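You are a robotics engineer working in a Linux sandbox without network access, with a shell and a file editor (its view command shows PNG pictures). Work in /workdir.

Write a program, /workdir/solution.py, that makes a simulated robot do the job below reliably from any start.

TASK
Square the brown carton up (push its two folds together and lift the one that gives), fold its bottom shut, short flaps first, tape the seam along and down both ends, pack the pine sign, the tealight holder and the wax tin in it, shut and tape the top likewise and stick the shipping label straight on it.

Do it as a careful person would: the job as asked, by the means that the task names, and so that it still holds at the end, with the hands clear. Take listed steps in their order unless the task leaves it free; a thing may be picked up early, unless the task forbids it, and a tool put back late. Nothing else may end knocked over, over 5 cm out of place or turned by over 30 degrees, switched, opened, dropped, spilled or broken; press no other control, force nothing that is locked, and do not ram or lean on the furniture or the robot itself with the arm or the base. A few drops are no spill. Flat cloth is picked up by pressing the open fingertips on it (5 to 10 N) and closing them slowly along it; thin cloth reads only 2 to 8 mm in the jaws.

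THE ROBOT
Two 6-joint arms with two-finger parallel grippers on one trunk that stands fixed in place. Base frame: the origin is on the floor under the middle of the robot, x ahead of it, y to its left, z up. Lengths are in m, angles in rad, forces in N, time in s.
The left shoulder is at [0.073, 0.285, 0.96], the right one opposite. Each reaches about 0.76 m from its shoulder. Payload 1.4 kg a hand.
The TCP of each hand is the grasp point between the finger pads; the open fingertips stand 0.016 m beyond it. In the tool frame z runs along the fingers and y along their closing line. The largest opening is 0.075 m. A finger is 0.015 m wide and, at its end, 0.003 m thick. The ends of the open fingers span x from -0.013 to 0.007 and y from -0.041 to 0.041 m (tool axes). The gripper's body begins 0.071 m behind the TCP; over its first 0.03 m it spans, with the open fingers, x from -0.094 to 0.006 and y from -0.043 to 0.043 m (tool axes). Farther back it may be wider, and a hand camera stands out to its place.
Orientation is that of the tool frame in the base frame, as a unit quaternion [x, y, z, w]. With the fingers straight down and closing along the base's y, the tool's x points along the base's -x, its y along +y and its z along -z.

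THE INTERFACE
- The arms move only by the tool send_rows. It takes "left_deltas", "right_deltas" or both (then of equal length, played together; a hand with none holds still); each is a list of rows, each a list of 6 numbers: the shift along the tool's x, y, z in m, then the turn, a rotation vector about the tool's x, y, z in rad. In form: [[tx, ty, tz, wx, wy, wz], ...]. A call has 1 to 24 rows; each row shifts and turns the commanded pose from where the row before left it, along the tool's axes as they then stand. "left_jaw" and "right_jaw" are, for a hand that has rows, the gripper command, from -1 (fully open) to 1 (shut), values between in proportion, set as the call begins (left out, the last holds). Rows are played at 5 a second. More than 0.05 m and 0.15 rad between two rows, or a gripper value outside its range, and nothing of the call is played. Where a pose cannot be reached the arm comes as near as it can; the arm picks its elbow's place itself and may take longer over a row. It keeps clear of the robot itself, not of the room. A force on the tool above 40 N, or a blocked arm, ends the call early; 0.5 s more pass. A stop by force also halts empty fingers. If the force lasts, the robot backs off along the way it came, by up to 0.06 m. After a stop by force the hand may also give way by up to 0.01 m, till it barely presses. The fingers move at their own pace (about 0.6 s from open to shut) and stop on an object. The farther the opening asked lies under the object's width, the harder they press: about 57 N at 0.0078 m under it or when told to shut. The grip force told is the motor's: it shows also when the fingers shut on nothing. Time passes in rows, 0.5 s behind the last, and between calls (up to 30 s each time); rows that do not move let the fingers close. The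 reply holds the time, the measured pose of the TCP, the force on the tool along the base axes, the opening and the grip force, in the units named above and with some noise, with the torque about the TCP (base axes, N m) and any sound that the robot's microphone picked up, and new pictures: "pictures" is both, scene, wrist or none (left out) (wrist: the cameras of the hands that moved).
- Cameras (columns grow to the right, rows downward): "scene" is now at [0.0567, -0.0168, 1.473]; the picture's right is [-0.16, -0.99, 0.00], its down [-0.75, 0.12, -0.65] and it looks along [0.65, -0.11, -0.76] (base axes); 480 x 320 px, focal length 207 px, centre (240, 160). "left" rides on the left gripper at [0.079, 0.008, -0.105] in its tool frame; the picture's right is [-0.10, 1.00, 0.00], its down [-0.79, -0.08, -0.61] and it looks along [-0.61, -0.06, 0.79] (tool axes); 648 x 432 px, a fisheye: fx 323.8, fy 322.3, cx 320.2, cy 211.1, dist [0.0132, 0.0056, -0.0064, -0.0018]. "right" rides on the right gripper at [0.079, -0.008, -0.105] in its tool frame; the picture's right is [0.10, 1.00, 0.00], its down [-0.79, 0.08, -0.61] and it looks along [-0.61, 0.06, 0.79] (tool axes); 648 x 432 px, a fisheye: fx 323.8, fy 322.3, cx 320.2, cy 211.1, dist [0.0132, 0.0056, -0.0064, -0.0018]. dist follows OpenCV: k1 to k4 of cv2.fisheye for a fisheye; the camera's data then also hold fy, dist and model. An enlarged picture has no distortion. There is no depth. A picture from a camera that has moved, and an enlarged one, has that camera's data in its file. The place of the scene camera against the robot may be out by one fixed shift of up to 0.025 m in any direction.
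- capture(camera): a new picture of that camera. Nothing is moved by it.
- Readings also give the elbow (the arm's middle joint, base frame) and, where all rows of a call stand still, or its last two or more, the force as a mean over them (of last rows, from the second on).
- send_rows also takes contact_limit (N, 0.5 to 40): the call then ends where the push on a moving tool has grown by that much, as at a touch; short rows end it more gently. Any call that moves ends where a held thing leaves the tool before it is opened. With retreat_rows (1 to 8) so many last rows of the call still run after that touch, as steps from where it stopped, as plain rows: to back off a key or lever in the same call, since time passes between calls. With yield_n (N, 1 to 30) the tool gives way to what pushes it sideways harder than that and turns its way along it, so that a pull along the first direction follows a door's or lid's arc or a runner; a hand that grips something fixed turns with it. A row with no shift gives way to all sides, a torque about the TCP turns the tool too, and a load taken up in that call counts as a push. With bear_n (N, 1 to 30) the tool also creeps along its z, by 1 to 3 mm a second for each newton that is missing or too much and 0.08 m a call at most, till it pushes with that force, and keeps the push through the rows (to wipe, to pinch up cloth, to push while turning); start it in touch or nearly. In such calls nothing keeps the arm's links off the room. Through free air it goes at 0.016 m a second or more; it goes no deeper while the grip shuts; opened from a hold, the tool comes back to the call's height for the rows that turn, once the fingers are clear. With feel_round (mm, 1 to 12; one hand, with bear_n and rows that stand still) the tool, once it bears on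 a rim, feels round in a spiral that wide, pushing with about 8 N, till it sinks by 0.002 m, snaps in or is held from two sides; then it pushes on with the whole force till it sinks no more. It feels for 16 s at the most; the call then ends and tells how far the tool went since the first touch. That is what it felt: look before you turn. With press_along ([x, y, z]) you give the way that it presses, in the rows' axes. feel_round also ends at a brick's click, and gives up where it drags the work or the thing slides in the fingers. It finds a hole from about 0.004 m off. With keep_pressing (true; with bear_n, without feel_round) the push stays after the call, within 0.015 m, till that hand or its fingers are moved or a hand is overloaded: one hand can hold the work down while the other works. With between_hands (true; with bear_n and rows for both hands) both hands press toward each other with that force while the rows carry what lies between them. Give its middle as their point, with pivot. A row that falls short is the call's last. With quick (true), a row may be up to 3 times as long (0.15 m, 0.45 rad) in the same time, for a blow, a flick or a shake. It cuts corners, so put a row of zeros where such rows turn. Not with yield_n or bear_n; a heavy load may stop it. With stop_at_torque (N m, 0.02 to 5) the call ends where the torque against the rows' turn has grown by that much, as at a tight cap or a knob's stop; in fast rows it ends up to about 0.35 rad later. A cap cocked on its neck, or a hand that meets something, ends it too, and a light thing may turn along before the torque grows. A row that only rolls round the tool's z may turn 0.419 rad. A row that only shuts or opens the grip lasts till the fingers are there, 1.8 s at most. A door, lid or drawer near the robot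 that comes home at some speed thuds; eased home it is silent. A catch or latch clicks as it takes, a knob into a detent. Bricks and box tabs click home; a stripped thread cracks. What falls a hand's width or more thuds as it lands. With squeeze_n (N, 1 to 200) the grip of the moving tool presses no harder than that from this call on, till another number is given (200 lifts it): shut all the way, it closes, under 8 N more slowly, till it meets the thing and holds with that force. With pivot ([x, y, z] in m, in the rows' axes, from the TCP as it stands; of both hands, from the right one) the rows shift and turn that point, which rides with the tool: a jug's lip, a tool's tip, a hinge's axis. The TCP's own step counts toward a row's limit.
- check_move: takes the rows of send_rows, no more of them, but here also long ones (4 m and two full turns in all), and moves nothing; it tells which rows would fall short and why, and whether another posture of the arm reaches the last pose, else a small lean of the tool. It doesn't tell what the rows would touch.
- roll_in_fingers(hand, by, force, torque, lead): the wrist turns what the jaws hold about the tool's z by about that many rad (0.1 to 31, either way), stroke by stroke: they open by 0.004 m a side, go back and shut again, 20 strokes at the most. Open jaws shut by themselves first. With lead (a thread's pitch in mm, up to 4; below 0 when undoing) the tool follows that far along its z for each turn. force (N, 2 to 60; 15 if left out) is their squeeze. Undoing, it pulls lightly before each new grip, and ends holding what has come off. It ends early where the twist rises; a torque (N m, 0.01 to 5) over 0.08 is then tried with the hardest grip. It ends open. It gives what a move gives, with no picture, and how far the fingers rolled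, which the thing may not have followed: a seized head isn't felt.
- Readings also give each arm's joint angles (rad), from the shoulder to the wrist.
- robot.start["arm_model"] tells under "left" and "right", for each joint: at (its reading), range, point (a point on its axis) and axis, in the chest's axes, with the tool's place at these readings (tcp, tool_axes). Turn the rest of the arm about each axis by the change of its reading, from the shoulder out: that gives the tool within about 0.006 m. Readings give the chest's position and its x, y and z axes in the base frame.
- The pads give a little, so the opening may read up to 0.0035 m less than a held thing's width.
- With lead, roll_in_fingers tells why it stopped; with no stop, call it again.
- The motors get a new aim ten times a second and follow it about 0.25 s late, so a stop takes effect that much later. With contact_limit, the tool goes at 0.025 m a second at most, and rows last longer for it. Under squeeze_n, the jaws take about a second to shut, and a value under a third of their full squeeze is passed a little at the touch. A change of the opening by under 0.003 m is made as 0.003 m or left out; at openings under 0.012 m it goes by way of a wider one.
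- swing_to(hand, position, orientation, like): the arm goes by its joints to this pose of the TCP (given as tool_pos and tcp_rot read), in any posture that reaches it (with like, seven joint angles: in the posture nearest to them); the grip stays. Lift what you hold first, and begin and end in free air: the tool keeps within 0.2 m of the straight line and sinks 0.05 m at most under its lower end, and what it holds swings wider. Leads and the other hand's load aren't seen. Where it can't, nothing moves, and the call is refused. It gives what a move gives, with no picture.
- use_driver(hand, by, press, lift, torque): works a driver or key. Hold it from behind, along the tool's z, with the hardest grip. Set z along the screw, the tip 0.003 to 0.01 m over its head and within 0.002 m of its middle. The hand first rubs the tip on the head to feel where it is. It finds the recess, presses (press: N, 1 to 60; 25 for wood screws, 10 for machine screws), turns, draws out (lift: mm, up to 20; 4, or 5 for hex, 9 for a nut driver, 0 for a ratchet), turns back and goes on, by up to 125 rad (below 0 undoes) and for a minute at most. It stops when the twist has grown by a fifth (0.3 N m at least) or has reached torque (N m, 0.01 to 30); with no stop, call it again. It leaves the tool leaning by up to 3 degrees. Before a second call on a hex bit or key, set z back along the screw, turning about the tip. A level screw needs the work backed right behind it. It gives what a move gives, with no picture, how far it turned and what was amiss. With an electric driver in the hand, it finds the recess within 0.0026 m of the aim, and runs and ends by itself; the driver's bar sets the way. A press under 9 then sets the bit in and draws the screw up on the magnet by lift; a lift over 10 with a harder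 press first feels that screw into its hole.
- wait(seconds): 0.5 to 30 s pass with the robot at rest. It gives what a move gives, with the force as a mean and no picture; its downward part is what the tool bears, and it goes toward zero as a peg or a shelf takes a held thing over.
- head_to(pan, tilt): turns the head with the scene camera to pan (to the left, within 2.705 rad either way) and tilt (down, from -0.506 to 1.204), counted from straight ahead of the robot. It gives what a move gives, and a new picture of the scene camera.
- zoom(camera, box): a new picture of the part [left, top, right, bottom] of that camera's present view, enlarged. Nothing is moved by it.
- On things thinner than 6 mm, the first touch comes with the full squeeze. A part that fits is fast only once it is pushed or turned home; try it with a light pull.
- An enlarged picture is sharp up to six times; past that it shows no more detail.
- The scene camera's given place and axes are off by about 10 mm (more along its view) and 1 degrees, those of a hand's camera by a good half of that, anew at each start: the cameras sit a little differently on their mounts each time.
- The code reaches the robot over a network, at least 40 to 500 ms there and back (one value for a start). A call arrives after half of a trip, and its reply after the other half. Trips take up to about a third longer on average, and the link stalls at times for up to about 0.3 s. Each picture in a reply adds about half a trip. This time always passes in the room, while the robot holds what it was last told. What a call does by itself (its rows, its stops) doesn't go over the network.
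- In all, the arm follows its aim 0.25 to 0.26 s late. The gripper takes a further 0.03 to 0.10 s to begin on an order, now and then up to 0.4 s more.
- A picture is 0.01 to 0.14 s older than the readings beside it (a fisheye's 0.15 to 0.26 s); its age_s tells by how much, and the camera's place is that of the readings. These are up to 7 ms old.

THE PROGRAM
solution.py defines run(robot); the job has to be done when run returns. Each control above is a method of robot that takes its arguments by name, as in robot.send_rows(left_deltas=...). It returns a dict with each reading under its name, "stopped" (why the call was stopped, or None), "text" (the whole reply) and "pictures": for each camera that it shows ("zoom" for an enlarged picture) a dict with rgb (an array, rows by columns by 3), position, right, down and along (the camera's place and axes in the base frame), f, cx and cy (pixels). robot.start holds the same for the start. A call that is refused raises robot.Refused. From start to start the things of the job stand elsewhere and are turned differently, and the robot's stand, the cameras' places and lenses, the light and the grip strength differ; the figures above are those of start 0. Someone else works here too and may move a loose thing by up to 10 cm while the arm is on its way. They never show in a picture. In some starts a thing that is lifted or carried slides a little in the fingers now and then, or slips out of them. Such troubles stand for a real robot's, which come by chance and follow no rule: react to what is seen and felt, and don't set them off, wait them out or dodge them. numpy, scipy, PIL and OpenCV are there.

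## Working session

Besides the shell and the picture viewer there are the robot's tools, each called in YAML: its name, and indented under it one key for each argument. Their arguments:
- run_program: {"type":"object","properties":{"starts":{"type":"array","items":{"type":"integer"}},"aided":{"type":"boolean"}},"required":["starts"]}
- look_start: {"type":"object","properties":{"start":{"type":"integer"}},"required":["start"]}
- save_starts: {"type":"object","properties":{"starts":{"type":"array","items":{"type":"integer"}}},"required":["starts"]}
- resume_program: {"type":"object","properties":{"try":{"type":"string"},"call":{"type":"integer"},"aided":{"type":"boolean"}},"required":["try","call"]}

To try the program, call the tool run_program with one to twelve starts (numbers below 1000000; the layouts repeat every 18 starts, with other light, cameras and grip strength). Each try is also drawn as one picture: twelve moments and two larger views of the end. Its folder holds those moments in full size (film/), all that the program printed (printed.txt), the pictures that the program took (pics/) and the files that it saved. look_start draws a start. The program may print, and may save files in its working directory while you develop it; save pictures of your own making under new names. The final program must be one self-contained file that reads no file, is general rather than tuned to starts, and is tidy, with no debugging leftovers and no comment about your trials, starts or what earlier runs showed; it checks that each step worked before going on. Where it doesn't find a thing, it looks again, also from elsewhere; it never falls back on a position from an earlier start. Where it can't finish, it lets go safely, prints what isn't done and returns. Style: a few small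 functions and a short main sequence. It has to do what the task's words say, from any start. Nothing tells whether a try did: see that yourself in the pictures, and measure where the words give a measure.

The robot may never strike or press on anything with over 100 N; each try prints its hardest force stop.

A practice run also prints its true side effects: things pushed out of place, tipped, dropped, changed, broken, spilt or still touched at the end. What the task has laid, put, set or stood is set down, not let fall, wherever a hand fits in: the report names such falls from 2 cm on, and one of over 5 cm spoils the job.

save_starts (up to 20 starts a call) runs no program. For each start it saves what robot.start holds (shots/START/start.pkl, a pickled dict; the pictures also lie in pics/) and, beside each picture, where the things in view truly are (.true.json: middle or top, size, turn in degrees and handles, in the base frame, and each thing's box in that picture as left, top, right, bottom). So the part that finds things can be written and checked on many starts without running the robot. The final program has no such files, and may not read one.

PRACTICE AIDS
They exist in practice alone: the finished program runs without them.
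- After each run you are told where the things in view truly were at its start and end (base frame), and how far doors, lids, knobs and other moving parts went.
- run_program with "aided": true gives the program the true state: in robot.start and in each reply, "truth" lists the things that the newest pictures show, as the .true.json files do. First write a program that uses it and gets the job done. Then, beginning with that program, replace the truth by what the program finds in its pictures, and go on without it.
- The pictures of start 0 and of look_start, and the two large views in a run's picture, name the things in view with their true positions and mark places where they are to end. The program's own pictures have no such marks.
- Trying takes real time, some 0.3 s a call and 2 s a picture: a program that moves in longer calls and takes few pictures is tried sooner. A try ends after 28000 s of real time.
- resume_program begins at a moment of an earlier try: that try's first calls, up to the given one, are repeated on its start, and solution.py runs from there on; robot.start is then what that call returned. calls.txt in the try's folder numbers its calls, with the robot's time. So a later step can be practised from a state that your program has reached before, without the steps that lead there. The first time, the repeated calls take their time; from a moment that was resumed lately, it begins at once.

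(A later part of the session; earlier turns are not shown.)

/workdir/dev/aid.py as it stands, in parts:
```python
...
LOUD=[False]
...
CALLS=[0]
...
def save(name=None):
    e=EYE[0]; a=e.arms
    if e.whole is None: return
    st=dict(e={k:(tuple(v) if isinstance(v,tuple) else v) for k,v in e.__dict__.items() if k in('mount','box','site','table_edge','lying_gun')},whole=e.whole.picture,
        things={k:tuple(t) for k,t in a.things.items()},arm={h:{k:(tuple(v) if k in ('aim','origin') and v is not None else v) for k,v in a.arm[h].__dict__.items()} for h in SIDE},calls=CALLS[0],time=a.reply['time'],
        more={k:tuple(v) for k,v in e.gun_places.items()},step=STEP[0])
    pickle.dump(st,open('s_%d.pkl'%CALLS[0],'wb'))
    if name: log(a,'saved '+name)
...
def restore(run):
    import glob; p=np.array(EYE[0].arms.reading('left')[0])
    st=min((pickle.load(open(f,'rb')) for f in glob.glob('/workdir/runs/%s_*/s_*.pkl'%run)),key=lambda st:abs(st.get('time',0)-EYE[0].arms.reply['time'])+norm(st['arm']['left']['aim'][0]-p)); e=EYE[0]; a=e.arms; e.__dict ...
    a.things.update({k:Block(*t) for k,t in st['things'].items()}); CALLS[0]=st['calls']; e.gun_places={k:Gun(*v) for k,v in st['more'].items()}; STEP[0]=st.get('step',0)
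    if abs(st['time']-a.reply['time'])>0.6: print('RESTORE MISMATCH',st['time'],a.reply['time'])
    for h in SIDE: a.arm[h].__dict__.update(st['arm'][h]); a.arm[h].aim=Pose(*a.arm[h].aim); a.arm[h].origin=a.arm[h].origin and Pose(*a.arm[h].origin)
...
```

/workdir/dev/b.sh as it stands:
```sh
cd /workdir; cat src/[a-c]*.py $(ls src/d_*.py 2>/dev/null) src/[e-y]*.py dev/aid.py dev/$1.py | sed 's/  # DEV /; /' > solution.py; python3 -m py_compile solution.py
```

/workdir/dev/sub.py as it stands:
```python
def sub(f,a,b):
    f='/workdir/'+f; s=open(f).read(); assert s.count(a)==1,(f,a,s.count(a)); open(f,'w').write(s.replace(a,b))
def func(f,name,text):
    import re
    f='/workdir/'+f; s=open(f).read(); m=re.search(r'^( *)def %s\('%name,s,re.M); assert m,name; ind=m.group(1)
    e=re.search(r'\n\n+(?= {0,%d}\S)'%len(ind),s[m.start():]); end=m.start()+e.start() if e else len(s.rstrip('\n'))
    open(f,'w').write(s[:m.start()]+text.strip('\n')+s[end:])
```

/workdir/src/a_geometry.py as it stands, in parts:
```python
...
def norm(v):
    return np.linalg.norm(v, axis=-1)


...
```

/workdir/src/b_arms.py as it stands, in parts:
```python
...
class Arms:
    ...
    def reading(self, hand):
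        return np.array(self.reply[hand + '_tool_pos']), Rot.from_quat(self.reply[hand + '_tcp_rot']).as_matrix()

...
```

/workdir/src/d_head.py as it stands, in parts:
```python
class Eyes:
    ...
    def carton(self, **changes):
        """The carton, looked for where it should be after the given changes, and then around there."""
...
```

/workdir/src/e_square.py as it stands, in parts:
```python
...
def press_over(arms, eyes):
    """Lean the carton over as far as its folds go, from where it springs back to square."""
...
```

View /workdir/pics/a.png

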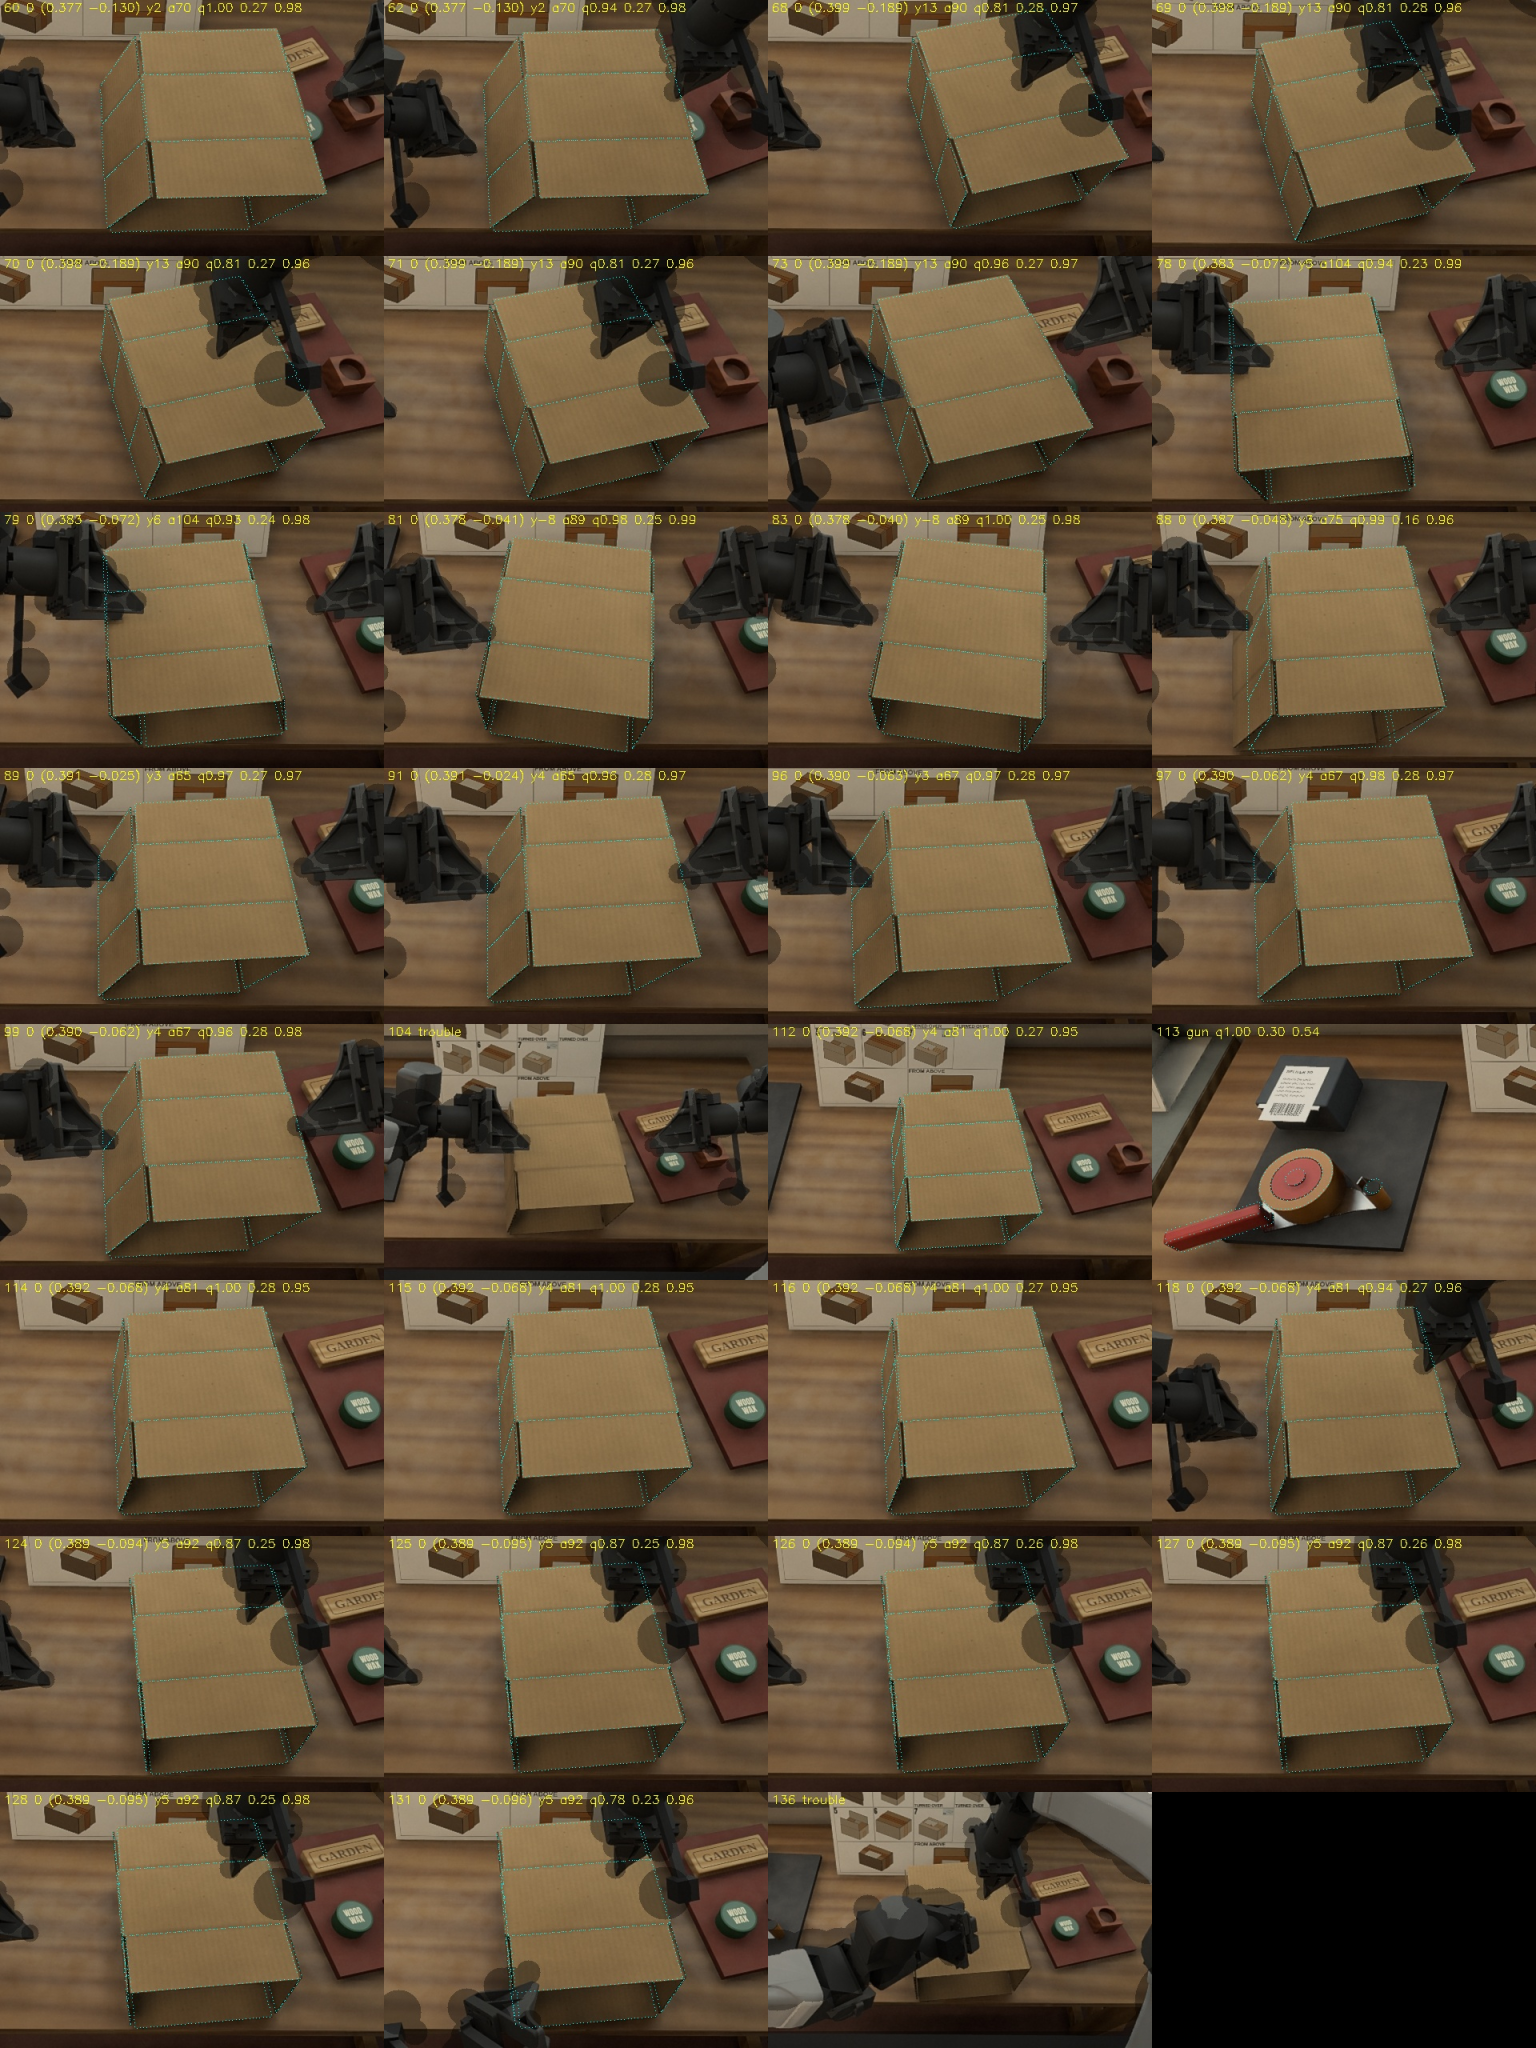

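```bash
cd /workdir; cat src/d_eyes.py src/d_find.py
```

```text
# ---------------------------------------------------------------- seeing

NO_FACES, NOTHING = np.zeros((0, 3, 3)), np.zeros((0, 2, 3))


def above(values, level, width):
    return 0.5 + 0.5 * np.tanh((values - level) / width)


def sides(faces):
    """The four sides of each face (corner, side, side), as lines (start, run)."""
    o, u, v = np.moveaxis(faces, 1, 0)
    return np.stack([np.concatenate([o, o + v, o, o + u]), np.concatenate([u, u, v, v])], 1)


def solid(faces, lines=NOTHING):
    """A shape: its faces, and the lines at which edges are to be seen."""
    return faces, np.concatenate([sides(faces), lines])


def box_faces(block):
    """The top and the four upright faces of a block."""
    a, b, c = (2 * block.axes * block.half).T
    o = block.middle - (a + b + c) / 2
    return np.array([(o + c, a, b), (o, a, c), (o + b, a, c), (o, b, c), (o + a, b, c)])


def ring(middle, axes, radius, count=20):
    """A circle about the axes' z, as lines."""
    angles = np.linspace(0, 360, count + 1)
    points = middle + 1.008 * radius * (np.outer(cos(angles), axes[:, 0]) + np.outer(sin(angles), axes[:, 1]))
    return np.stack([points[:-1], np.diff(points, axis=0)], 1)


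class Sketch:
    """Points on the edges and spots on the faces of a shape, as far as an eye sees them."""

    def __init__(self, shape, eye, pitch=0.008):
        (faces, lines), self.pitch = shape, pitch
        counts = np.maximum(1, norm(lines[:, 1]) // pitch).astype(int)
        self.line = np.repeat(np.arange(len(lines)), counts)
        self.part = np.concatenate([(np.arange(n) + 0.5) / n for n in counts])[:, None]
        points = self.edges(shape)[0]
        keep = np.flatnonzero(self.in_sight(points, faces, eye))
        keep = keep[np.unique(np.round(unit(points[keep] - eye) / pitch), axis=0, return_index=True)[1]]
        self.line, self.part = self.line[keep], self.part[keep]
        self.points, self.ways = self.edges(shape)
        grid = np.array(list(itertools.product((np.arange(7) + 0.5) / 7, repeat=2)))
        spots = (faces[:, :1] + grid @ faces[:, 1:]).reshape(-1, 3)
        areas = np.abs((np.repeat(np.cross(faces[:, 1], faces[:, 2]), 49, 0) * unit(eye - spots)).sum(1)) / 49
        keep = self.in_sight(spots, faces, eye)
        self.spots, self.areas = spots[keep], areas[keep]

    def edges(self, shape):
        lines = shape[1][self.line]
        return lines[:, 0] + self.part * lines[:, 1], unit(lines[:, 1])

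    @staticmethod
    def in_sight(points, faces, eye):
        normals, rays = np.cross(faces[:, 1], faces[:, 2]), eye - points
        t = ((faces[:, 0] * normals).sum(1) - points @ normals.T) / (rays @ normals.T + 1e-15)
        hits = points[:, None] + t[..., None] * rays[:, None] - faces[:, 0]
        uv = np.einsum('pfi,fij->pfj', hits, np.linalg.pinv(faces[:, 1:]))
        return ~((t > 0.002) & (uv > 0).all(2) & (uv < 1).all(2)).any(1)


class View:
    """A picture of the head camera: where its pixels look, which colours and which edges they show."""

    def __init__(self, picture, mount=np.zeros(6), whole=None, hidden=()):
        self.picture, self.focal = picture, picture['f']
        self.centre = np.array([picture['cx'], picture['cy']]) - 0.5
        self.remount(mount)
        logs = np.log(cv2.GaussianBlur(picture['rgb'].astype(np.float32), (0, 0), 1.0) + 4)
        self.tone = np.array([logs.mean(2), logs[..., 0] - logs[..., 1], logs[..., 1] - logs[..., 2]])
        self.wood = self.wood_tone() if whole is None else whole.wood + self.tone_against(whole)
        self.open = np.ones(logs.shape[:2], np.float32)
        if whole:
            self.open[max(0, int(self.project(PLATE_EDGE + 0.008 * AHEAD)[1])):] = 0
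        for ball in hidden:
            radius = self.focal * (ball[3] + 0.004) / max(0.1, (ball[:3] - self.eye) @ self.axes[:, 2])
            cv2.circle(self.open, tuple(np.clip(self.project(ball[:3]), -9999, 9999).astype(int).tolist()), int(radius), 0, -1)
        down_slope, right_slope = np.gradient(self.tone * np.float32([1, 2, 1.5])[:, None, None], axis=(1, 2))
        xx, xy, yy = (right_slope ** 2).sum(0), (right_slope * down_slope).sum(0), (down_slope ** 2).sum(0)
        self.slopes = np.sqrt([np.abs(xx * float(sin(a) ** 2) - xy * float(sin(2 * a)) + yy * float(cos(a) ** 2)) for a in range(0, 180, 15)])
        edges = self.slopes / (self.slopes + 0.03)
        edges -= np.roll(edges, 6, 0)
        self.edges = {blur: np.array([(cv2.GaussianBlur(cv2.dilate(e, np.ones((blur, blur))), (0, 0), 0.4 * blur + 0.4) - 0.06) * self.open
                                      for e in edges]) for blur in (1, 5)}

    def remount(self, mount):
        """mount: how the camera really sits against what it tells, as a shift and a turn."""
        self.eye = self.picture['position'] + mount[:3]
        self.axes = Rot.from_rotvec(mount[3:]).as_matrix() @ np.column_stack([self.picture[k] for k in ('right', 'down', 'along')])

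    def wood_tone(self):
        table = np.array(list(itertools.product(np.arange(0.36, 0.66, 0.01), np.arange(-0.75, 0.55, 0.01), [TABLE])))
        tones = self.tones(table)
        return np.median(tones[(tones[:, 1] > 0.12) & (tones[:, 2] > 0.22)], 0)

    def tones(self, points):
        return np.column_stack([self.sample(tone, self.project(points)) for tone in self.tone])

    def tone_against(self, whole):
        """By how much this picture is lighter and tinted, where it shows the same as the first one."""
        points = self.at_height(np.array(list(itertools.product(range(8, 480, 16), range(8, 320, 16)))), TABLE)
        changes = self.tones(points) - whole.tones(points)
        changes = changes[(np.abs(changes[:, 1:]).max(1) < 0.08) & (np.abs(whole.tones(points)[:, 0] - whole.wood[0]) < 0.6)]
        return np.median(changes, 0) if len(changes) > 20 else ZERO

    def colour(self, name):
        """How surely (0 to 1) each pixel has that colour; colours are told against the table's wood."""
        light, red, yellow = self.tone - self.wood[:, None, None]
        grey = above(-red, 0.1, 0.03) * above(-yellow, 0.14, 0.03) * above(red, -0.36, 0.03)
        return {'card': lambda: above(cv2.GaussianBlur(yellow - 1.5 * red, (0, 0), 1.5), 0, 0.03) * above(yellow, -0.1, 0.03) * above(red, -0.15, 0.03),
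                'wood': lambda: above(-np.abs(yellow - 2.1 * red), -0.2, 0.04) * above(yellow, -0.12, 0.03) * above(light, -0.7, 0.1),
                'grey': lambda: grey,
                'black': lambda: grey * above(-light, -0.1, 0.1),
                'white': lambda: grey * above(light, 0.45, 0.1),
                'maroon': lambda: above(red, 0.1, 0.03) * above(-yellow, 0.15, 0.02) * above(-red, -0.4, 0.03),
                'red': lambda: above(red - 0.5 * yellow, 0.45, 0.04) * above(-yellow, 0.1, 0.04),
                'walnut': lambda: above(red, 0.12, 0.03) * above(yellow, -0.14, 0.02),
                'green': lambda: above(-red, 0.38, 0.03)}[name]().astype(np.float32)

    def project(self, points):
        d = (points - self.eye) @ self.axes
        return self.centre + self.focal * d[..., :2] / np.maximum(d[..., 2:], 0.05)

    def at_height(self, pixels, z):
        rays = ((pixels - self.centre) / self.focal) @ self.axes[:, :2].T + self.axes[:, 2]
        return self.eye + rays * (z - self.eye[2]) / np.minimum(rays[..., 2:], -0.01)

    @staticmethod
    def sample(image, pixels, layer=None):
        u, v = np.moveaxis(pixels, -1, 0).astype(np.float32)
        if layer is not None:
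            height = image.shape[1]
            image, v = image.reshape(-1, image.shape[2]), np.where((v >= 0) & (v <= height - 1), v + height * layer, -9).astype(np.float32)
        shape = (-1, u.shape[-1])
        return cv2.remap(image, u.reshape(shape), v.reshape(shape), cv2.INTER_LINEAR).reshape(u.shape) if u.size else u

    def directed(self, points, ways):
        pixels = self.project(points)
        way = self.project(points + 0.002 * ways) - pixels
        return pixels, way, np.round(np.arctan2(way[..., 1], way[..., 0]) * 12 / np.pi).astype(int) % 12

    def match(self, sketch, paint, blur, pivot=ZERO, moves=np.zeros((1, 3))):
        """How well a sketch fits the edges and the paint, for each of the moves (x, y, yaw about pivot)."""
        turns = Rot.from_euler('z', -moves[:, 2:], degrees=True).as_matrix()
        shifts = (pivot + moves * [1, 1, 0])[:, None]
        pixels, _, layer = self.directed((sketch.points - pivot) @ turns + shifts, sketch.ways @ turns)
        spots = self.sample(paint, self.project((sketch.spots - pivot) @ turns + shifts))
        return sketch.pitch * self.sample(self.edges[blur], pixels, layer).sum(1) + 25 * spots @ sketch.areas

    def paint(self, name):
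        return (self.colour(name) - 0.5) * self.open

    def search(self, shape, x, paint, reach, swing, step=0.008, swing_step=5):
        """The best of the shape's placings x = (x, y, yaw, ...) on a grid, and its score."""
        shifts, yaws = np.arange(-(reach // step), reach // step + 1) * step, np.arange(-(swing // swing_step), swing // swing_step + 1) * swing_step
        moves = np.array(list(itertools.product(shifts, shifts, yaws)))
        scores = self.match(Sketch(shape(x), self.eye, 0.012), paint, 5, on_table(x), moves)
        return np.concatenate([x[:3] + moves[scores.argmax()], x[3:]]), scores.max()

    def sightings(self, shape, reach, pitch=0.006):
        """Look across the shape's edges for the picture's; gives a function for how far a shape's edges miss those."""
        sketch = Sketch(shape, self.eye, pitch)
        pixels, way, layer = self.directed(sketch.points, sketch.ways)
        across, offsets = unit(way + 1e-9) @ [[0, 1], [-1, 0]], np.arange(-reach, reach + 0.1, 0.25)
        found = self.sample(self.edges[1], pixels[:, None] + offsets[:, None] * across[:, None], layer[:, None])
        nearest = (found * np.exp(-0.7 * (offsets / reach) ** 2)).argmax(1)
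        seen = pixels + offsets[nearest, None] * across
        weight = np.clip(found[np.arange(len(found)), nearest], 0, 0.4) * (norm(way) * norm(sketch.points - self.eye) > 0.0005 * self.focal)
        return lambda shape: 2 * weight * ((self.project(sketch.edges(shape)[0]) - seen) * across).sum(1)

    def refine(self, shape, x, spread, reaches=(6, 3, 2)):
        """Fit the numbers x of a shape to the picture's edges; spread tells how far each may be off."""
        guess, spread = np.array(x, float), np.array(spread, float)
        x = np.zeros(len(guess))
        for reach in reaches:
            miss = self.sightings(shape(guess + x * spread), reach)
            x = adjust(lambda x: miss(shape(guess + x * spread)), x)
        return guess + x * spread

    def quality(self, shape, colour):
        """How much of a shape is in view, how clear its edges are there, and how much of it has its colour."""
        sketch = Sketch(shape, self.eye)
        pixels, _, layer = self.directed(sketch.points, sketch.ways)
        shown, spots = self.sample(self.open, pixels), self.project(sketch.spots)
        areas = sketch.areas * self.sample(self.open, spots)
        return (shown.mean(), self.sample(self.edges[1], pixels, layer).sum() / (shown.sum() + 1),
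                self.sample(self.colour(colour), spots) @ areas / (areas.sum() + 1e-9))

    def merit(self, shape, colour):
        shown, edges, coloured = self.quality(shape, colour)
        return min(shown, 0.4) * edges * (0.2 + coloured)

    def peak(self, colour, z, size, near, within):
        """Where, at height z, a patch of that size shows most of a colour."""
        xs, ys = (near[k] + np.arange(-within[k], within[k], 0.004) for k in (0, 1))
        grid = np.stack(np.broadcast_arrays(xs[:, None], ys, z), -1)
        amount = self.sample(self.colour(colour) * self.open, self.project(grid))
        return grid.reshape(-1, 3)[cv2.GaussianBlur(amount, (0, 0), size / 0.012, borderType=cv2.BORDER_CONSTANT).argmax()]


def adjust(misses, x):
    """Robust Gauss-Newton steps; x is scaled so that it is expected to be about 0 +- 1."""
    for _ in range(2):
        now = misses(x)
        slope = np.column_stack([(misses(x + 0.01 * e) - now) / 0.01 for e in np.eye(len(x))])
        step = np.zeros(len(x))
        for _ in range(6):
            weighted = slope.T / (1 + ((now + slope @ step) / 0.6) ** 2)
            step = np.linalg.solve(weighted @ slope + np.eye(len(x)), -weighted @ now - x)
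        x = x + step
    return x


# ---------------------------------------------------------------- finding the things

BLACK_BOARD, RED_BOARD = (0.33, 0.28, 0.015), (0.2, 0.26, 0.015)
LABEL_HEIGHT = BOARD + 0.075
PLATE_EDGE = np.array([0.156, -0.25, 0.893])
COLOUR_AND_SWING = {'pine sign': ('wood', 90), 'tealight holder': ('walnut', 45), 'wax tin': ('green', 0)}
MOUNT_SPREAD = 0.01


def standing(x, size, foot):
    return Block(np.array([x[0], x[1], foot + size[2] / 2]), yawed(x[2]), np.array(size) / 2)


def slab(size, foot):
    """The shape, by (x, y, yaw), of a block that stands at height foot."""
    return lambda x: solid(box_faces(standing(x, size, foot)))


def square(middle, axes, side):
    return np.array([(middle - axes @ [side / 2, side / 2, 0], side * axes[:, 0], side * axes[:, 1])])


def good_shape(name, foot):
    def shape(x):
        block = standing(x, GOODS[name], foot)
        top = block.middle + block.half[2] * UP
        if name == 'wax tin':
            rim, height = ring(top, block.axes, 0.028, 16), 2 * block.half[2] * UP
            wall = np.concatenate([ring(top, block.axes, 0.027, 16), np.tile(-height, (16, 1, 1))], 1)
            return np.vstack([wall, square(top, block.axes, 0.039)]), np.vstack([rim, rim - [height, ZERO]])
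        return solid(box_faces(block), ring(top, block.axes, 0.0204) if name == 'tealight holder' else NOTHING)
    return shape


def gun_shape(gun):
    def top(point, z):
        return gun.roller + gun.axes @ (point + z * UP)

    handle = box_faces(Block(top(np.array([-0.231, 0.033, 0]), 0), gun.axes, np.array([0.064, 0.01, 0.018])))
    rings = [ring(top(point, z), gun.axes, radius)
             for point, z, radius in ((ROLL, 0.026, 0.053), (ROLL, 0.026, 0.0375), (ROLL, 0.029, 0.0145), (ZERO, 0.0275, ROLLER))]
    return np.vstack([handle, square(top(ROLL, 0.026), gun.axes, 0.04)]), np.vstack([sides(handle), *rings])


def lying_gun(x):
    """The gun on its board, by (x, y, yaw) of its roll."""
    return Gun(np.array([x[0], x[1], BOARD + 0.029]) - yawed(x[2]) @ ROLL, yawed(x[2]))


def hanging_label(x):
    """The label's shape by (x, y, yaw, z) of its held end, and by how it is rolled, is pitched and droops."""
    axes = yawed(x[2]) @ turn(AHEAD, x[4])
    runs, width = [LABEL[0] / 3 * axes @ turn(LEFT, x[5] + k * x[6])[:, 0] for k in (0, 0.7, 1)], LABEL[1] * axes[:, 1]
    corners = np.cumsum([x[[0, 1, 3]] - width / 2, *runs[:2]], 0)
    faces = np.array([(corner, run, width) for corner, run in zip(corners, runs)])
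    return faces, sides(faces)[[*range(7), 11]]


def leaflet(x):
    axes = yawed(x[2]) @ turn(LEFT, 35)
    return Block(on_table(x) + axes @ [0.1, 0, 0.156], axes, np.array([0.1, 0.214, 0.15]))


def leaflet_shape(x):
    return NO_FACES, sides(box_faces(leaflet(x))[3:4])


def plate_shape(x):
    return NO_FACES, np.array([(PLATE_EDGE, 0.35 * LEFT)])


def carton_of(box, x):
    return box._replace(foot=on_table(x), yaw=x[2], skew=x[3], flaps=tuple(x[4:]))


def carton_shape(box):
    """The carton's shape by (x, y, yaw, skew, four flaps)."""
    return lambda x: solid(carton_of(box, x).faces())


def carton_numbers(box):
    return np.array([*box.foot[:2], box.yaw, box.skew, *box.flaps])


def fit(view, shape, colour, guess, reach, swing):
    """(x, y, yaw) of a thing of a known shape and colour."""
    paint = view.paint(colour)
    x = view.search(shape, np.array(guess, float), paint, reach, swing, max(0.004, reach / 8))[0]
    x = view.search(shape, x, paint, max(0.006, reach / 8), min(swing, 4), 0.003, 2)[0]
    return view.refine(shape, x, [0.01, 0.01, 3])


def fit_carton(view, box, reach=0.024, swing=10):
    """The carton near a guess."""
    shape, paint = carton_shape(box), view.paint('card')

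    def varied(x, index, values):
        return [np.concatenate([x[:index], [value], x[index + 1:]]) for value in values]

    def sharpness(x):
        return view.match(Sketch(shape(x), view.eye), paint * (box.turns == LYING), 1)[0]

    shears, folds = box.turns in (LYING, BOTTOM_UP) and not box.taped, box.turns in (BOTTOM_UP, UPRIGHT) and not box.taped
    x = view.search(shape, carton_numbers(box), paint, reach, swing, 0.008 if reach < 0.05 else 0.012)[0]
    if shears:
        skews = (FLAT, 13, 22, 32, 43, 54, 65, 75, 83, 90, 98, 108) if box.turns == LYING else (68, 75, 82, 90, 98)
        tries = varied(x, 3, [skew for skew in skews if abs(skew - box.skew) < 25])
        x = max((view.search(shape, t, paint, 0.016, 0 if box.turns == LYING else 5) for t in tries), key=lambda found: found[1])[0]
    x = view.search(shape, x, paint, 0.008, 4, 0.004, 2)[0]
    spread = [0.01, 0.01, 3, *np.where([shears and x[3] > FLAT] + [folds] * 4, 4, 1e-3)]
    x = view.refine(shape, x, spread)
    if box.turns == LYING and x[3] > 50:
        skews = np.add.outer([x[3], 180 - x[3]], np.arange(-9, 10, 1.5)).flat
        x = max((t + np.pad(0.15 * (cos(t[3]) - cos(x[3])) * yawed(x[2])[:2, 1], (0, 6)) for t in varied(x, 3, skews)), key=sharpness)
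    elif folds:
        for index, (guess, most) in enumerate(zip(box.flaps, (97, 97, 112, 112)), 4):
            x = max(varied(x, index, range(-45, most, 3)), key=lambda t: sharpness(t) - 0.0004 * min(abs(t[index] - guess), 50))
    return carton_of(box, view.refine(shape, x, spread, (2, 2)))


def fit_held_gun(view, gun, grip):
    """The gun near a guess, which is off mainly by a turn about the grip."""
    def turned(x):
        spin = Rot.from_rotvec(x[3:]).as_matrix()
        return Gun(grip + x[:3] + spin @ (gun.roller - grip), spin @ gun.axes)

    def shape(x):
        return gun_shape(turned(x))

    paint, swings = view.paint('red'), np.arange(-0.2, 0.21, 0.05)
    tries = [np.concatenate([ZERO, gun.axes @ [0, a, b]]) for a in swings for b in swings[2:-2]]
    x = max(tries, key=lambda x: view.match(Sketch(shape(x), view.eye), paint, 5)[0])
    return turned(view.refine(shape, x, [0.003, 0.003, 0.003, 0.05, 0.05, 0.05]))


def fingertip(view, tip, way):
    """Where the shut fingers end in a picture: at the last grey along their way."""
    pixel, ahead = view.project(tip), unit(view.project(tip + 0.01 * way) - view.project(tip))
    scale = view.focal / norm(tip - view.eye)
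    grey = np.argwhere(cv2.morphologyEx((view.colour('grey') > 0.5).astype(np.uint8), cv2.MORPH_OPEN, np.ones((3, 3))))[:, ::-1]
    grey = grey[norm(grey - pixel) < 0.04 * scale]
    if len(grey) < 30:
        return None
    reach = (grey - pixel) @ ahead
    return grey[reach > reach.max() - 0.002 * scale].mean(0) if reach.max() < 0.032 * scale else None


def plate_offset(view):
    """How far ahead of its place the edge of the robot's own plate seems to lie."""
    offsets = np.arange(-0.05, 0.05, 0.001)
    grid = PLATE_EDGE + offsets[:, None, None] * AHEAD + np.linspace(0, 0.35, 30)[:, None] * LEFT
    return offsets[np.cumsum(view.sample(view.colour('grey'), view.project(grid)).mean(1) - 0.6).argmax()]


def calibrate(sights, mount):
    """The camera's mount that fits best to things of known size and height; a sight is (view, shape, (x, y, yaw))."""
    numbers = np.concatenate([mount / MOUNT_SPREAD, np.zeros(3 * len(sights))])

    def shapes(numbers):
        for (view, shape, x), change in zip(sights, numbers[6:].reshape(-1, 3)):
            view.remount(numbers[:6] * MOUNT_SPREAD)
            yield view, shape(x + change * [0.05, 0.05, 5])

    for reach in (6, 5, 4, 3, 2, 2):
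        misses = [view.sightings(shape, reach, 0.008) for view, shape in shapes(numbers)]
        numbers = adjust(lambda numbers: np.concatenate([miss(shape) for miss, (_, shape) in zip(misses, shapes(numbers))]), numbers)
    return numbers[:6] * MOUNT_SPREAD
```

```bash
cd /workdir; cat dev/o.py; cat dev/off.py | head -60; cat dev/m3.py | head -30
```

```text
import sys,glob,cv2,numpy as np,os
# o.py run-prefix|last start lo hi [cols scale]
a=sys.argv[1:]; runs=sorted(glob.glob('/workdir/runs/*_start%s'%a[0]),key=lambda r:int(os.path.basename(r).split('_')[0])); r=runs[-1]
fs=[f for f in sorted(glob.glob(r+'/o_*.jpg')) if int(a[1])<=int(f[-8:-4])<=int(a[2])]; cols=int(a[3]) if len(a)>3 else 4; sc=float(a[4]) if len(a)>4 else 0.75
ims=[cv2.resize(cv2.imread(f),None,fx=sc,fy=sc,interpolation=cv2.INTER_AREA) for f in fs]; ims+=[ims[0]*0]*(-len(ims)%cols)
cv2.imwrite('/workdir/pics/a.png',np.vstack([np.hstack(ims[i:i+cols]) for i in range(0,len(ims),cols)])); print(r,len(fs))
# offline helpers: exec(open('dev/off.py').read())
import glob,pickle,sys
exec(''.join(open(f).read() for f in sorted(glob.glob('/workdir/src/[a-y]*.py'))+['/workdir/dev/aid.py']).replace('  # DEV ','; '))
def records(run):
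    f=open(glob.glob('/workdir/runs/%s*/data.pkl'%run)[0],'rb'); whole=None
    while True:
        try: d=pickle.load(f)
        except EOFError: return
        if d['whole'] is not None: whole=View(d['whole'],d['mount'])
        whole.remount(d['mount']); d['pic']['rgb']=cv2.imdecode(d['pic']['rgb'],1); d['w']=whole
        d['view']=lambda d=d:View(d['pic'],d['mount'],d['w'],d['hidden']); d['th']={t['name']:t for t in d['truth'] or []}
        yield d
def drawn(v,text,*shapes):
    im=(v.picture['rgb']*(0.65+0.35*v.open)[...,None]).astype(np.uint8)
    for s in shapes:
        for u in v.project(Sketch(s,v.eye,0.005).points): cv2.circle(im,tuple(int(k) for k in np.round(u)),0,(0,255,255),-1)
    cv2.putText(im,text,(4,14),0,0.5,(255,255,0),1); return im[...,::-1]
def sheet(ims,cols=3,sc=1.0):
    ims=[cv2.resize(i,None,fx=sc,fy=sc,interpolation=cv2.INTER_AREA) for i in ims]; ims+=[ims[0]*0]*(-len(ims)%cols)
    cv2.imwrite('/workdir/pics/a.png',np.vstack([np.hstack(ims[i:i+cols]) for i in range(0,len(ims),cols)]))
LOUD[0]=True; print=builtins.print
def angle(eyes):
    eyes.look(eyes.box.middle,0.19); th=eyes.th()
    a=[th[n]['now'] for n in ('brown carton left wall','brown carton right wall') if n in th]+[180-th[n]['now'] for n in ('brown carton back wall',) if n in th]
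    return round(a[0],1) if a else -1
def trial(arms,eyes,H,ll=30):
    def hands(box,out=0.0,height=0.0,lift=0.0,force=0.0,press=0.0):
        foot=box.foot-0.012*box.across; fixed=foot+HALF_LENGTH*box.along
        way=-np.sqrt(1-(lift/0.36)**2)*box.along+lift/0.36*UP; gives=fixed+0.36*way
        L=Pose(fixed+out*box.along+(floor['left']+height)*UP,aimed(box,0,-ll),force*way-press*UP,TIP+[0,-0.003,0])
        R=Pose(gives-out*box.along+(floor['right']+height)*UP,aimed(box,0,lr),-force*way-press*UP*(lift==0),TIP+[0,gr/2+0.003,0])
        return dict(left=L,right=R)
    floor=dict(left=0.003,right=H); lr=40; gr=0.006
    box=eyes.carton(skew=FLAT)._replace(skew=FLAT)
    arms.travel(opening=dict(left=0,right=0.008),**hands(box,0.012,0.025))
    gr=arms.gap('right'); lr=np.degrees(np.arcsin(H/(gr+0.006)))
    arms.move(step=0.006,rest=1,**hands(box,0.012,-0.006))
    floor={h:arms.where(h)[2]-TABLE for h in SIDE}
    arms.move(step=0.004,rest=1,**in_step(hands(box,0.012,0,0,0,1.5),hands(box,-0.003,0,0,0,1.5),hands(box,-0.003,0,0,5,2)))
    z=[round(float(1000*(arms.where(h)[2]-TABLE-floor[h])),1) for h in SIDE]
    tilt=[round(float(np.degrees(np.arccos(-arms.reading(h)[1][2,2]))),1) for h in SIDE]
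    arms.move(step=0.005,rest=1,**in_step(hands(box,0,0,0,10,2),hands(box,0,0,0.002,12,2),hands(box,0,0,0.02,12,2)))
    out=[angle(eyes)]; d=[norm(arms.where('left')-arms.where('right'))]
    for F in (15,18,21):
        arms.move(rest=2,**hands(box,0,0,0.02,F,2)); out.append(angle(eyes)); d.append(norm(arms.where('left')-arms.where('right')))
        if out[-1]>5: break
    say(H,ll,'gap',gr,arms.gap('right'),'lean %.0f'%lr,tilt,'z',z,out,np.round(1000*np.array(d),1))
    arms.move(step=0.008,**in_step(hands(box,0,0,0.02,8),hands(box,0,0,0.002,6),hands(box,0,0,0,0),hands(box,0.012,0.003),hands(box,0.012,0.025)))
def main(arms,eyes):
    restore('129')
    for H in (0.0056,0.0063,0.007,0.0077,0.0084,0.0091):
```

```bash
cd /workdir; cp -r src src_bak133; cat > dev/m3.py <<'E'
TRACE={'press_over'}; SHOW='zoom'; SPLIT=1; FORCES=True
def main(arms,eyes):
    restore('133'); LOUD[0]=True
    press_over(arms,eyes); eyes.carton()
E
sh dev/b.sh m3
```

```text
(no output)
```

resume_program:
  try: "133_start4"
  call: 68
  aided: true

```text
start 4: the program ran to its end; ended at 205 s after 41 calls; force stops 0; side effects: none; picture: runs/134_start4/film.png
truly, at the start (base frame, m): pine sign middle [0.517, -0.491, 0.764], turned -33.0 degrees; brown carton inside top [0.453, -0.12, 0.818], turned -94.0 degrees; tealight holder middle [0.49, -0.618, 0.775], turned -39.0 degrees; wax tin middle [0.409, -0.562, 0.769], turned -35.0 degrees; shipping label middle [0.588, 0.34, 0.83], turned -95.0 degrees; brown carton left bottom flap middle [0.415, -0.087, 0.748], turned to 0.0 degrees (shut 90.0, open 0.0); brown carton front bottom flap middle [0.409, -0.117, 0.742], turned to 0.0 degrees (shut 90.0, open 0.0); brown carton left wall middle [0.499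, -0.093, 0.748], turned to 2.0 degrees (shut 90.0, open 0.0); brown carton back bottom flap middle [0.399, -0.266, 0.751], turned to 0.0 degrees (shut 90.0, open 0.0); red work board middle [0.477, -0.548, 0.747], turned -35.0 degrees; brown carton right bottom flap middle [0.4, -0.297, 0.744], turned to -0.0 degrees (shut 90.0, open 0.0); brown carton left top flap middle [0.584, -0.099, 0.748], turned to 0.0 degrees (shut 90.0, open 0.0); brown carton back wall middle [0.487, -0.272, 0.751], turned to 178.0 degrees (shut 90.0, open 0.0); red tape gun middle [0.504, 0.207, 0.784], turned -5.0 degrees; black work board middle [0.516, 0.274, 0.747], turned -95.0 degrees
truly, at the end (base frame, m): brown carton middle [0.361, 0.001, 0.742], turned -78.0 degrees; pine sign middle [0.517, -0.49, 0.764], turned -33.0 degrees; brown carton inside top [0.317, -0.008, 0.818], turned -78.0 degrees; tealight holder middle [0.489, -0.617, 0.775], turned -39.0 degrees; wax tin middle [0.409, -0.561, 0.769], turned -35.0 degrees; shipping label middle [0.588, 0.34, 0.83], turned -95.0 degrees; brown carton left top flap middle [0.437, 0.052, 0.768], turned to -0.7 degrees (shut 90.0, open 0.0); brown carton front top flap middle [0.448, 0.019, 0.742], turned to 0.8 degrees (shut 90.0, open 0.0); brown carton left wall middle [0.354, 0.034, 0.768], turned to 17.2 degrees (shut 90.0, open 0.0); brown carton left bottom flap middle [0.271, 0.017, 0.768], turned to -0.0 degrees (shut 90.0, open 0.0); brown carton front bottom flap middle [0.274, -0.017, 0.742], turned to 0.1 degrees (shut 90.0, open 0.0); brown carton back top flap middle [0.477, -0.121, 0.79], turned to 0.0 degrees (shut 90.0, open 0.0); brown carton back wall middle [0.39, -0.139, 0.79], turned to 162.8 degrees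 (shut 90.0, open 0.0); brown carton right top flap middle [0.48, -0.155, 0.764], turned to 0.0 degrees (shut 90.0, open 0.0); brown carton right wall middle [0.397, -0.173, 0.764], turned to 17.2 degrees (shut 90.0, open 0.0); brown carton back bottom flap middle [0.303, -0.157, 0.79], turned to 0.0 degrees (shut 90.0, open 0.0)
truly, parts that move: brown carton left bottom flap turns from 90 (shut) to 0 (open) degrees: 0 at the start, 0 to 0 on the way, -0 at the end; brown carton front bottom flap turns from 90 (shut) to 0 (open) degrees: 0 at the start, 0 to 0.1 on the way, 0.1 at the end; brown carton left wall turns from 90 (shut) to 0 (open) degrees: 2 at the start, 2 to 129.1 on the way, 17.2 at the end; brown carton back bottom flap turns from 90 (shut) to 0 (open) degrees: 0 at the start, 0 to 0 on the way, 0 at the end; brown carton right bottom flap turns from 90 (shut) to 0 (open) degrees: -0 at the start, -0 to -0 on the way, 0 at the end; brown carton left top flap turns from 90 (shut) to 0 (open) degrees: 0 at the start, -0.9 to 2 on the way, -0.7 at the end; brown carton back wall turns from 90 (shut) to 0 (open) degrees: 178 at the start, 50.9 to 178 on the way, 162.8 at the end; brown carton back top flap turns from 90 (shut) to 0 (open) degrees: 0 at the start, 0 to 0 on the way, 0 at the end
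 140 #75 > press_over
 140 #76 BOX 0 (0.386 -0.101) y-2 a68 TRUE 0 (0.440 -0.100) y-1 a64 Q 1.00 0.10 0.69
 140 #77 BOX 0 (0.462 -0.097) y-1 a64 TRUE 0 (0.440 -0.100) y-1 a64
 146 #79 BOX 0 (0.443 -0.124) y1 a60 TRUE 0 (0.422 -0.126) y2 a59
 152 #81 BOX 0 (0.428 -0.145) y1 a37 TRUE 0 (0.409 -0.148) y1 a36
 157 #83 BOX 0 (0.425 -0.156) y0 a36 TRUE 0 (0.406 -0.159) y1 a35
 160 #85  .press L(-20 44 -11)F(-5 5 7) R(-18 35 74)F(2 -4 1) T 0 (0.395 -0.154) y5 a13
 164 #87  .press L(-19 52 -12)F(-6 6 6) R(-18 22 12)F(-5 -19 21) T 0 (0.393 -0.145) y6 a10
 167 #89  .press L(-20 53 -14)F(-6 7 6) R(-17 21 48)F(6 -8 -4) T 0 (0.389 -0.095) y6 a2 OFF 0 -3 0.011
 170 #91  .press L(-22 52 -21)F(-2 9 10) R(-21 73 38)F(8 -14 -7) T 0 (0.390 -0.093) y7 a2 OFF 0 -9 0.027
 173 #93  .press L(-30 58 -30)F(-2 7 10) R(-31 102 27)F(9 -18 -6) T 0 (0.393 -0.062) y8 a2 OFF 2 -9 0.031 ft1
 175 #95  .press L(-11 52 -9)F(6 -4 0) T 0 (0.370 -0.011) y11 a2 OFF 2 -9 0.030 ft1
 178 #97  .press L(-2 41 19)F(6 -3 -4) T 0 (0.361 0.001) y12 a17
 180 #99  .press R(-21 43 -12)F(9 -4 -3) T 0 (0.361 0.001) y12 a17
 182 #101  .press R(-21 44 -23)F(9 -3 -3) T 0 (0.361 0.001) y12 a17
 186 #103  .press R(-24 44 -39)F(6 -1 -1) T 0 (0.361 0.001) y12 a17
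 189 #105  .press R(-10 47 -22)F(5 1 -5) T 0 (0.361 0.001) y12 a17
 191 #107  .press R(0 43 -8)F(-2 2 -3) T 0 (0.361 0.001) y12 a17
 193 #109  .press R(-3 41 -8)F(-6 3 0) T 0 (0.361 0.001) y12 a17
 195 #111  .press R(-10 49 -8)F(-8 4 1) T 0 (0.361 0.001) y12 a17
 198 #113  .press R(-12 126 19)F(-1 3 -4) T 0 (0.361 0.001) y12 a17
 198 #114 BOX 0 (0.418 -0.147) y7 a99 TRUE 0 (0.361 0.001) y12 a17 Q 1.00 0.03 0.67
 198 #115 BOX 0 (0.381 0.005) y11 a19 TRUE 0 (0.361 0.001) y12 a17
```

```bash
cd /workdir; python3 - <<'E'
exec(open('/workdir/dev/sub.py').read())
s=open('dev/aid.py').read()
s=s.replace("glob.glob('/workdir/runs/%s_*/s_*.pkl'%run)),key=lambda st:abs(st.get('time',0)-EYE[0].arms.reply['time'])+norm(st['arm']['left']['aim'][0]-p))","glob.glob('/workdir/runs/%s/s_*.pkl'%(run if '_' in run else run+'_*'))),key=lambda st:0.01*abs(st.get('time',0)-EYE[0].arms.reply['time'])+norm(st.get('at',p)-p))")
s=s.replace("p=np.array(EYE[0].arms.reading('left')[0])","p=np.r_[EYE[0].arms.reading('left')[0],EYE[0].arms.reading('right')[0]]")
s=s.replace("calls=CALLS[0],time=a.reply['time'],","calls=CALLS[0],time=a.reply['time'],at=np.r_[a.reading('left')[0],a.reading('right')[0]],")
open('dev/aid.py','w').write(s)
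E
sed -i "s/restore('133')/restore('133_start4')/" dev/m3.py; sh dev/b.sh m3
```

```text
(no output)
```

resume_program:
  try: "133_start4"
  call: 68
  aided: true

```text
start 4: the program ran to its end; ended at 187 s after 36 calls; force stops 0; side effects: none; picture: runs/135_start4/film.png
truly, at the start (base frame, m): pine sign middle [0.517, -0.491, 0.764], turned -33.0 degrees; brown carton inside top [0.453, -0.12, 0.818], turned -94.0 degrees; tealight holder middle [0.49, -0.618, 0.775], turned -39.0 degrees; wax tin middle [0.409, -0.562, 0.769], turned -35.0 degrees; shipping label middle [0.588, 0.34, 0.83], turned -95.0 degrees; brown carton left bottom flap middle [0.415, -0.087, 0.748], turned to 0.0 degrees (shut 90.0, open 0.0); brown carton front bottom flap middle [0.409, -0.117, 0.742], turned to 0.0 degrees (shut 90.0, open 0.0); brown carton left wall middle [0.499, -0.093, 0.748], turned to 2.0 degrees (shut 90.0, open 0.0); brown carton back bottom flap middle [0.399, -0.266, 0.751], turned to 0.0 degrees (shut 90.0, open 0.0); red work board middle [0.477, -0.548, 0.747], turned -35.0 degrees; brown carton right bottom flap middle [0.4, -0.297, 0.744], turned to -0.0 degrees (shut 90.0, open 0.0); brown carton left top flap middle [0.584, -0.099, 0.748], turned to 0.0 degrees (shut 90.0, open 0.0); brown carton back wall middle [0.487, -0.272, 0.751], turned to 178.0 degrees (shut 90.0, open 0.0); red tape gun middle [0.504, 0.207, 0.784], turned -5.0 degrees; black work board middle [0.516, 0.274, 0.747], turned -95.0 degrees
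truly, at the end (base frame, m): brown carton middle [0.439, -0.017, 0.742], turned -91.0 degrees; pine sign middle [0.517, -0.491, 0.764], turned -33.0 degrees; brown carton inside top [0.395, -0.016, 0.818], turned -91.0 degrees; tealight holder middle [0.49, -0.618, 0.775], turned -39.0 degrees; wax tin middle [0.409, -0.562, 0.769], turned -35.0 degrees; shipping label middle [0.588, 0.34, 0.83], turned -95.0 degrees; brown carton left wall middle [0.44, 0.041, 0.802], turned to 49.0 degrees (shut 90.0, open 0.0); brown carton back wall middle [0.437, -0.115, 0.859], turned to 131.0 degrees (shut 90.0, open 0.0); brown carton left top flap middle [0.525, 0.039, 0.802], turned to 0.0 degrees (shut 90.0, open 0.0); brown carton left bottom flap middle [0.356, 0.043, 0.802], turned to 0.0 degrees (shut 90.0, open 0.0); brown carton back top flap middle [0.526, -0.117, 0.859], turned to 0.0 degrees (shut 90.0, open 0.0); brown carton back bottom flap middle [0.348, -0.113, 0.859], turned to 0.0 degrees (shut 90.0, open 0.0); brown carton right wall middle [0.436, -0.172, 0.799], turned to 49.0 degrees (shut 90.0, open 0.0); black work board middle [0.516, 0.274, 0.747], turned -95.0 degrees; brown carton right top flap middle [0.521, -0.174, 0.799], turned to -0.0 degrees (shut 90.0, open 0.0); brown carton right bottom flap middle [0.351, -0.17, 0.799], turned to 0.0 degrees (shut 90.0, open 0.0)
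truly, parts that move: brown carton left bottom flap turns from 90 (shut) to 0 (open) degrees: 0 at the start, 0 to 0 on the way, 0 at the end; brown carton front bottom flap turns from 90 (shut) to 0 (open) degrees: 0 at the start, 0 to 0.1 on the way, 0.1 at the end; brown carton left wall turns from 90 (shut) to 0 (open) degrees: 2 at the start, 2 to 64.3 on the way, 49 at the end; brown carton back bottom flap turns from 90 (shut) to 0 (open) degrees: 0 at the start, 0 to 0 on the way, 0 at the end; brown carton right bottom flap turns from 90 (shut) to 0 (open) degrees: -0 at the start, -0 to -0 on the way, 0 at the end; brown carton left top flap turns from 90 (shut) to 0 (open) degrees: 0 at the start, 0 to 0 on the way, 0 at the end; brown carton back wall turns from 90 (shut) to 0 (open) degrees: 178 at the start, 115.7 to 178 on the way, 131 at the end; brown carton right wall turns from 90 (shut) to 0 (open) degrees: 64.3 at the start, 35.9 to 64.3 on the way, 49 at the end
 140 #68 > press_over
 140 #69 BOX 0 (0.443 -0.103) y-1 a64
 148 #73  .press L(-9 2 -11)F(-6 3 4) R(-1 -1 -7)F(0 -1 4) T 0 (0.440 -0.100) y-1 a64
 150 #75  .press L(-11 7 -14)F(-3 3 4) R(1 -6 -2)F(-8 -3 -3) T 0 (0.440 -0.100) y-1 a64
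 152 #77  .press L(-11 8 -14)F(-4 2 3) R(5 -9 7)F(-10 -3 -2) T 0 (0.440 -0.100) y-1 a64
 155 #79  .press L(-11 8 -14)F(-3 2 2) R(5 -6 8)F(-8 -4 -1) T 0 (0.440 -0.100) y-1 a64
 157 #81  .press L(-11 8 -14)F(-3 3 3) R(4 -4 8)F(-10 -5 -3) T 0 (0.440 -0.100) y-1 a64
 160 #83  .press L(-3 0 1)F(6 -2 -4) T 0 (0.440 -0.100) y-1 a64
 162 #85  .press L(-5 2 -1)F(0 -1 -4) T 0 (0.440 -0.100) y-1 a64
 164 #87  .press R(0 6 1)F(-10 -7 2) T 0 (0.443 -0.092) y-1 a64
 166 #89  .press R(2 16 5)F(-9 -7 1) T 0 (0.443 -0.045) y-1 a49
 171 #91  .press R(7 20 9)F(-9 -6 1) T 0 (0.440 -0.017) y-1 a36
 173 #93  .press R(7 -5 18)F(10 5 0) T 0 (0.439 -0.017) y-1 a43
 175 #95  .press R(6 -12 17)F(10 6 -1) T 0 (0.439 -0.016) y-1 a49
 177 #97  .press R(5 -11 16)F(10 4 0) T 0 (0.439 -0.016) y-1 a49
 179 #99  .press R(2 -6 2)F(11 5 0) T 0 (0.439 -0.016) y-1 a49
 181 #101  .press R(-2 -6 3)F(-4 0 -4) T 0 (0.439 -0.016) y-1 a49
 181 #102 BOX 0 (0.419 -0.056) y-1 a70 TRUE 0 (0.439 -0.016) y-1 a49 Q 0.94 0.07 0.80
 181 #103 BOX 0 (0.443 -0.019) y-1 a49
```

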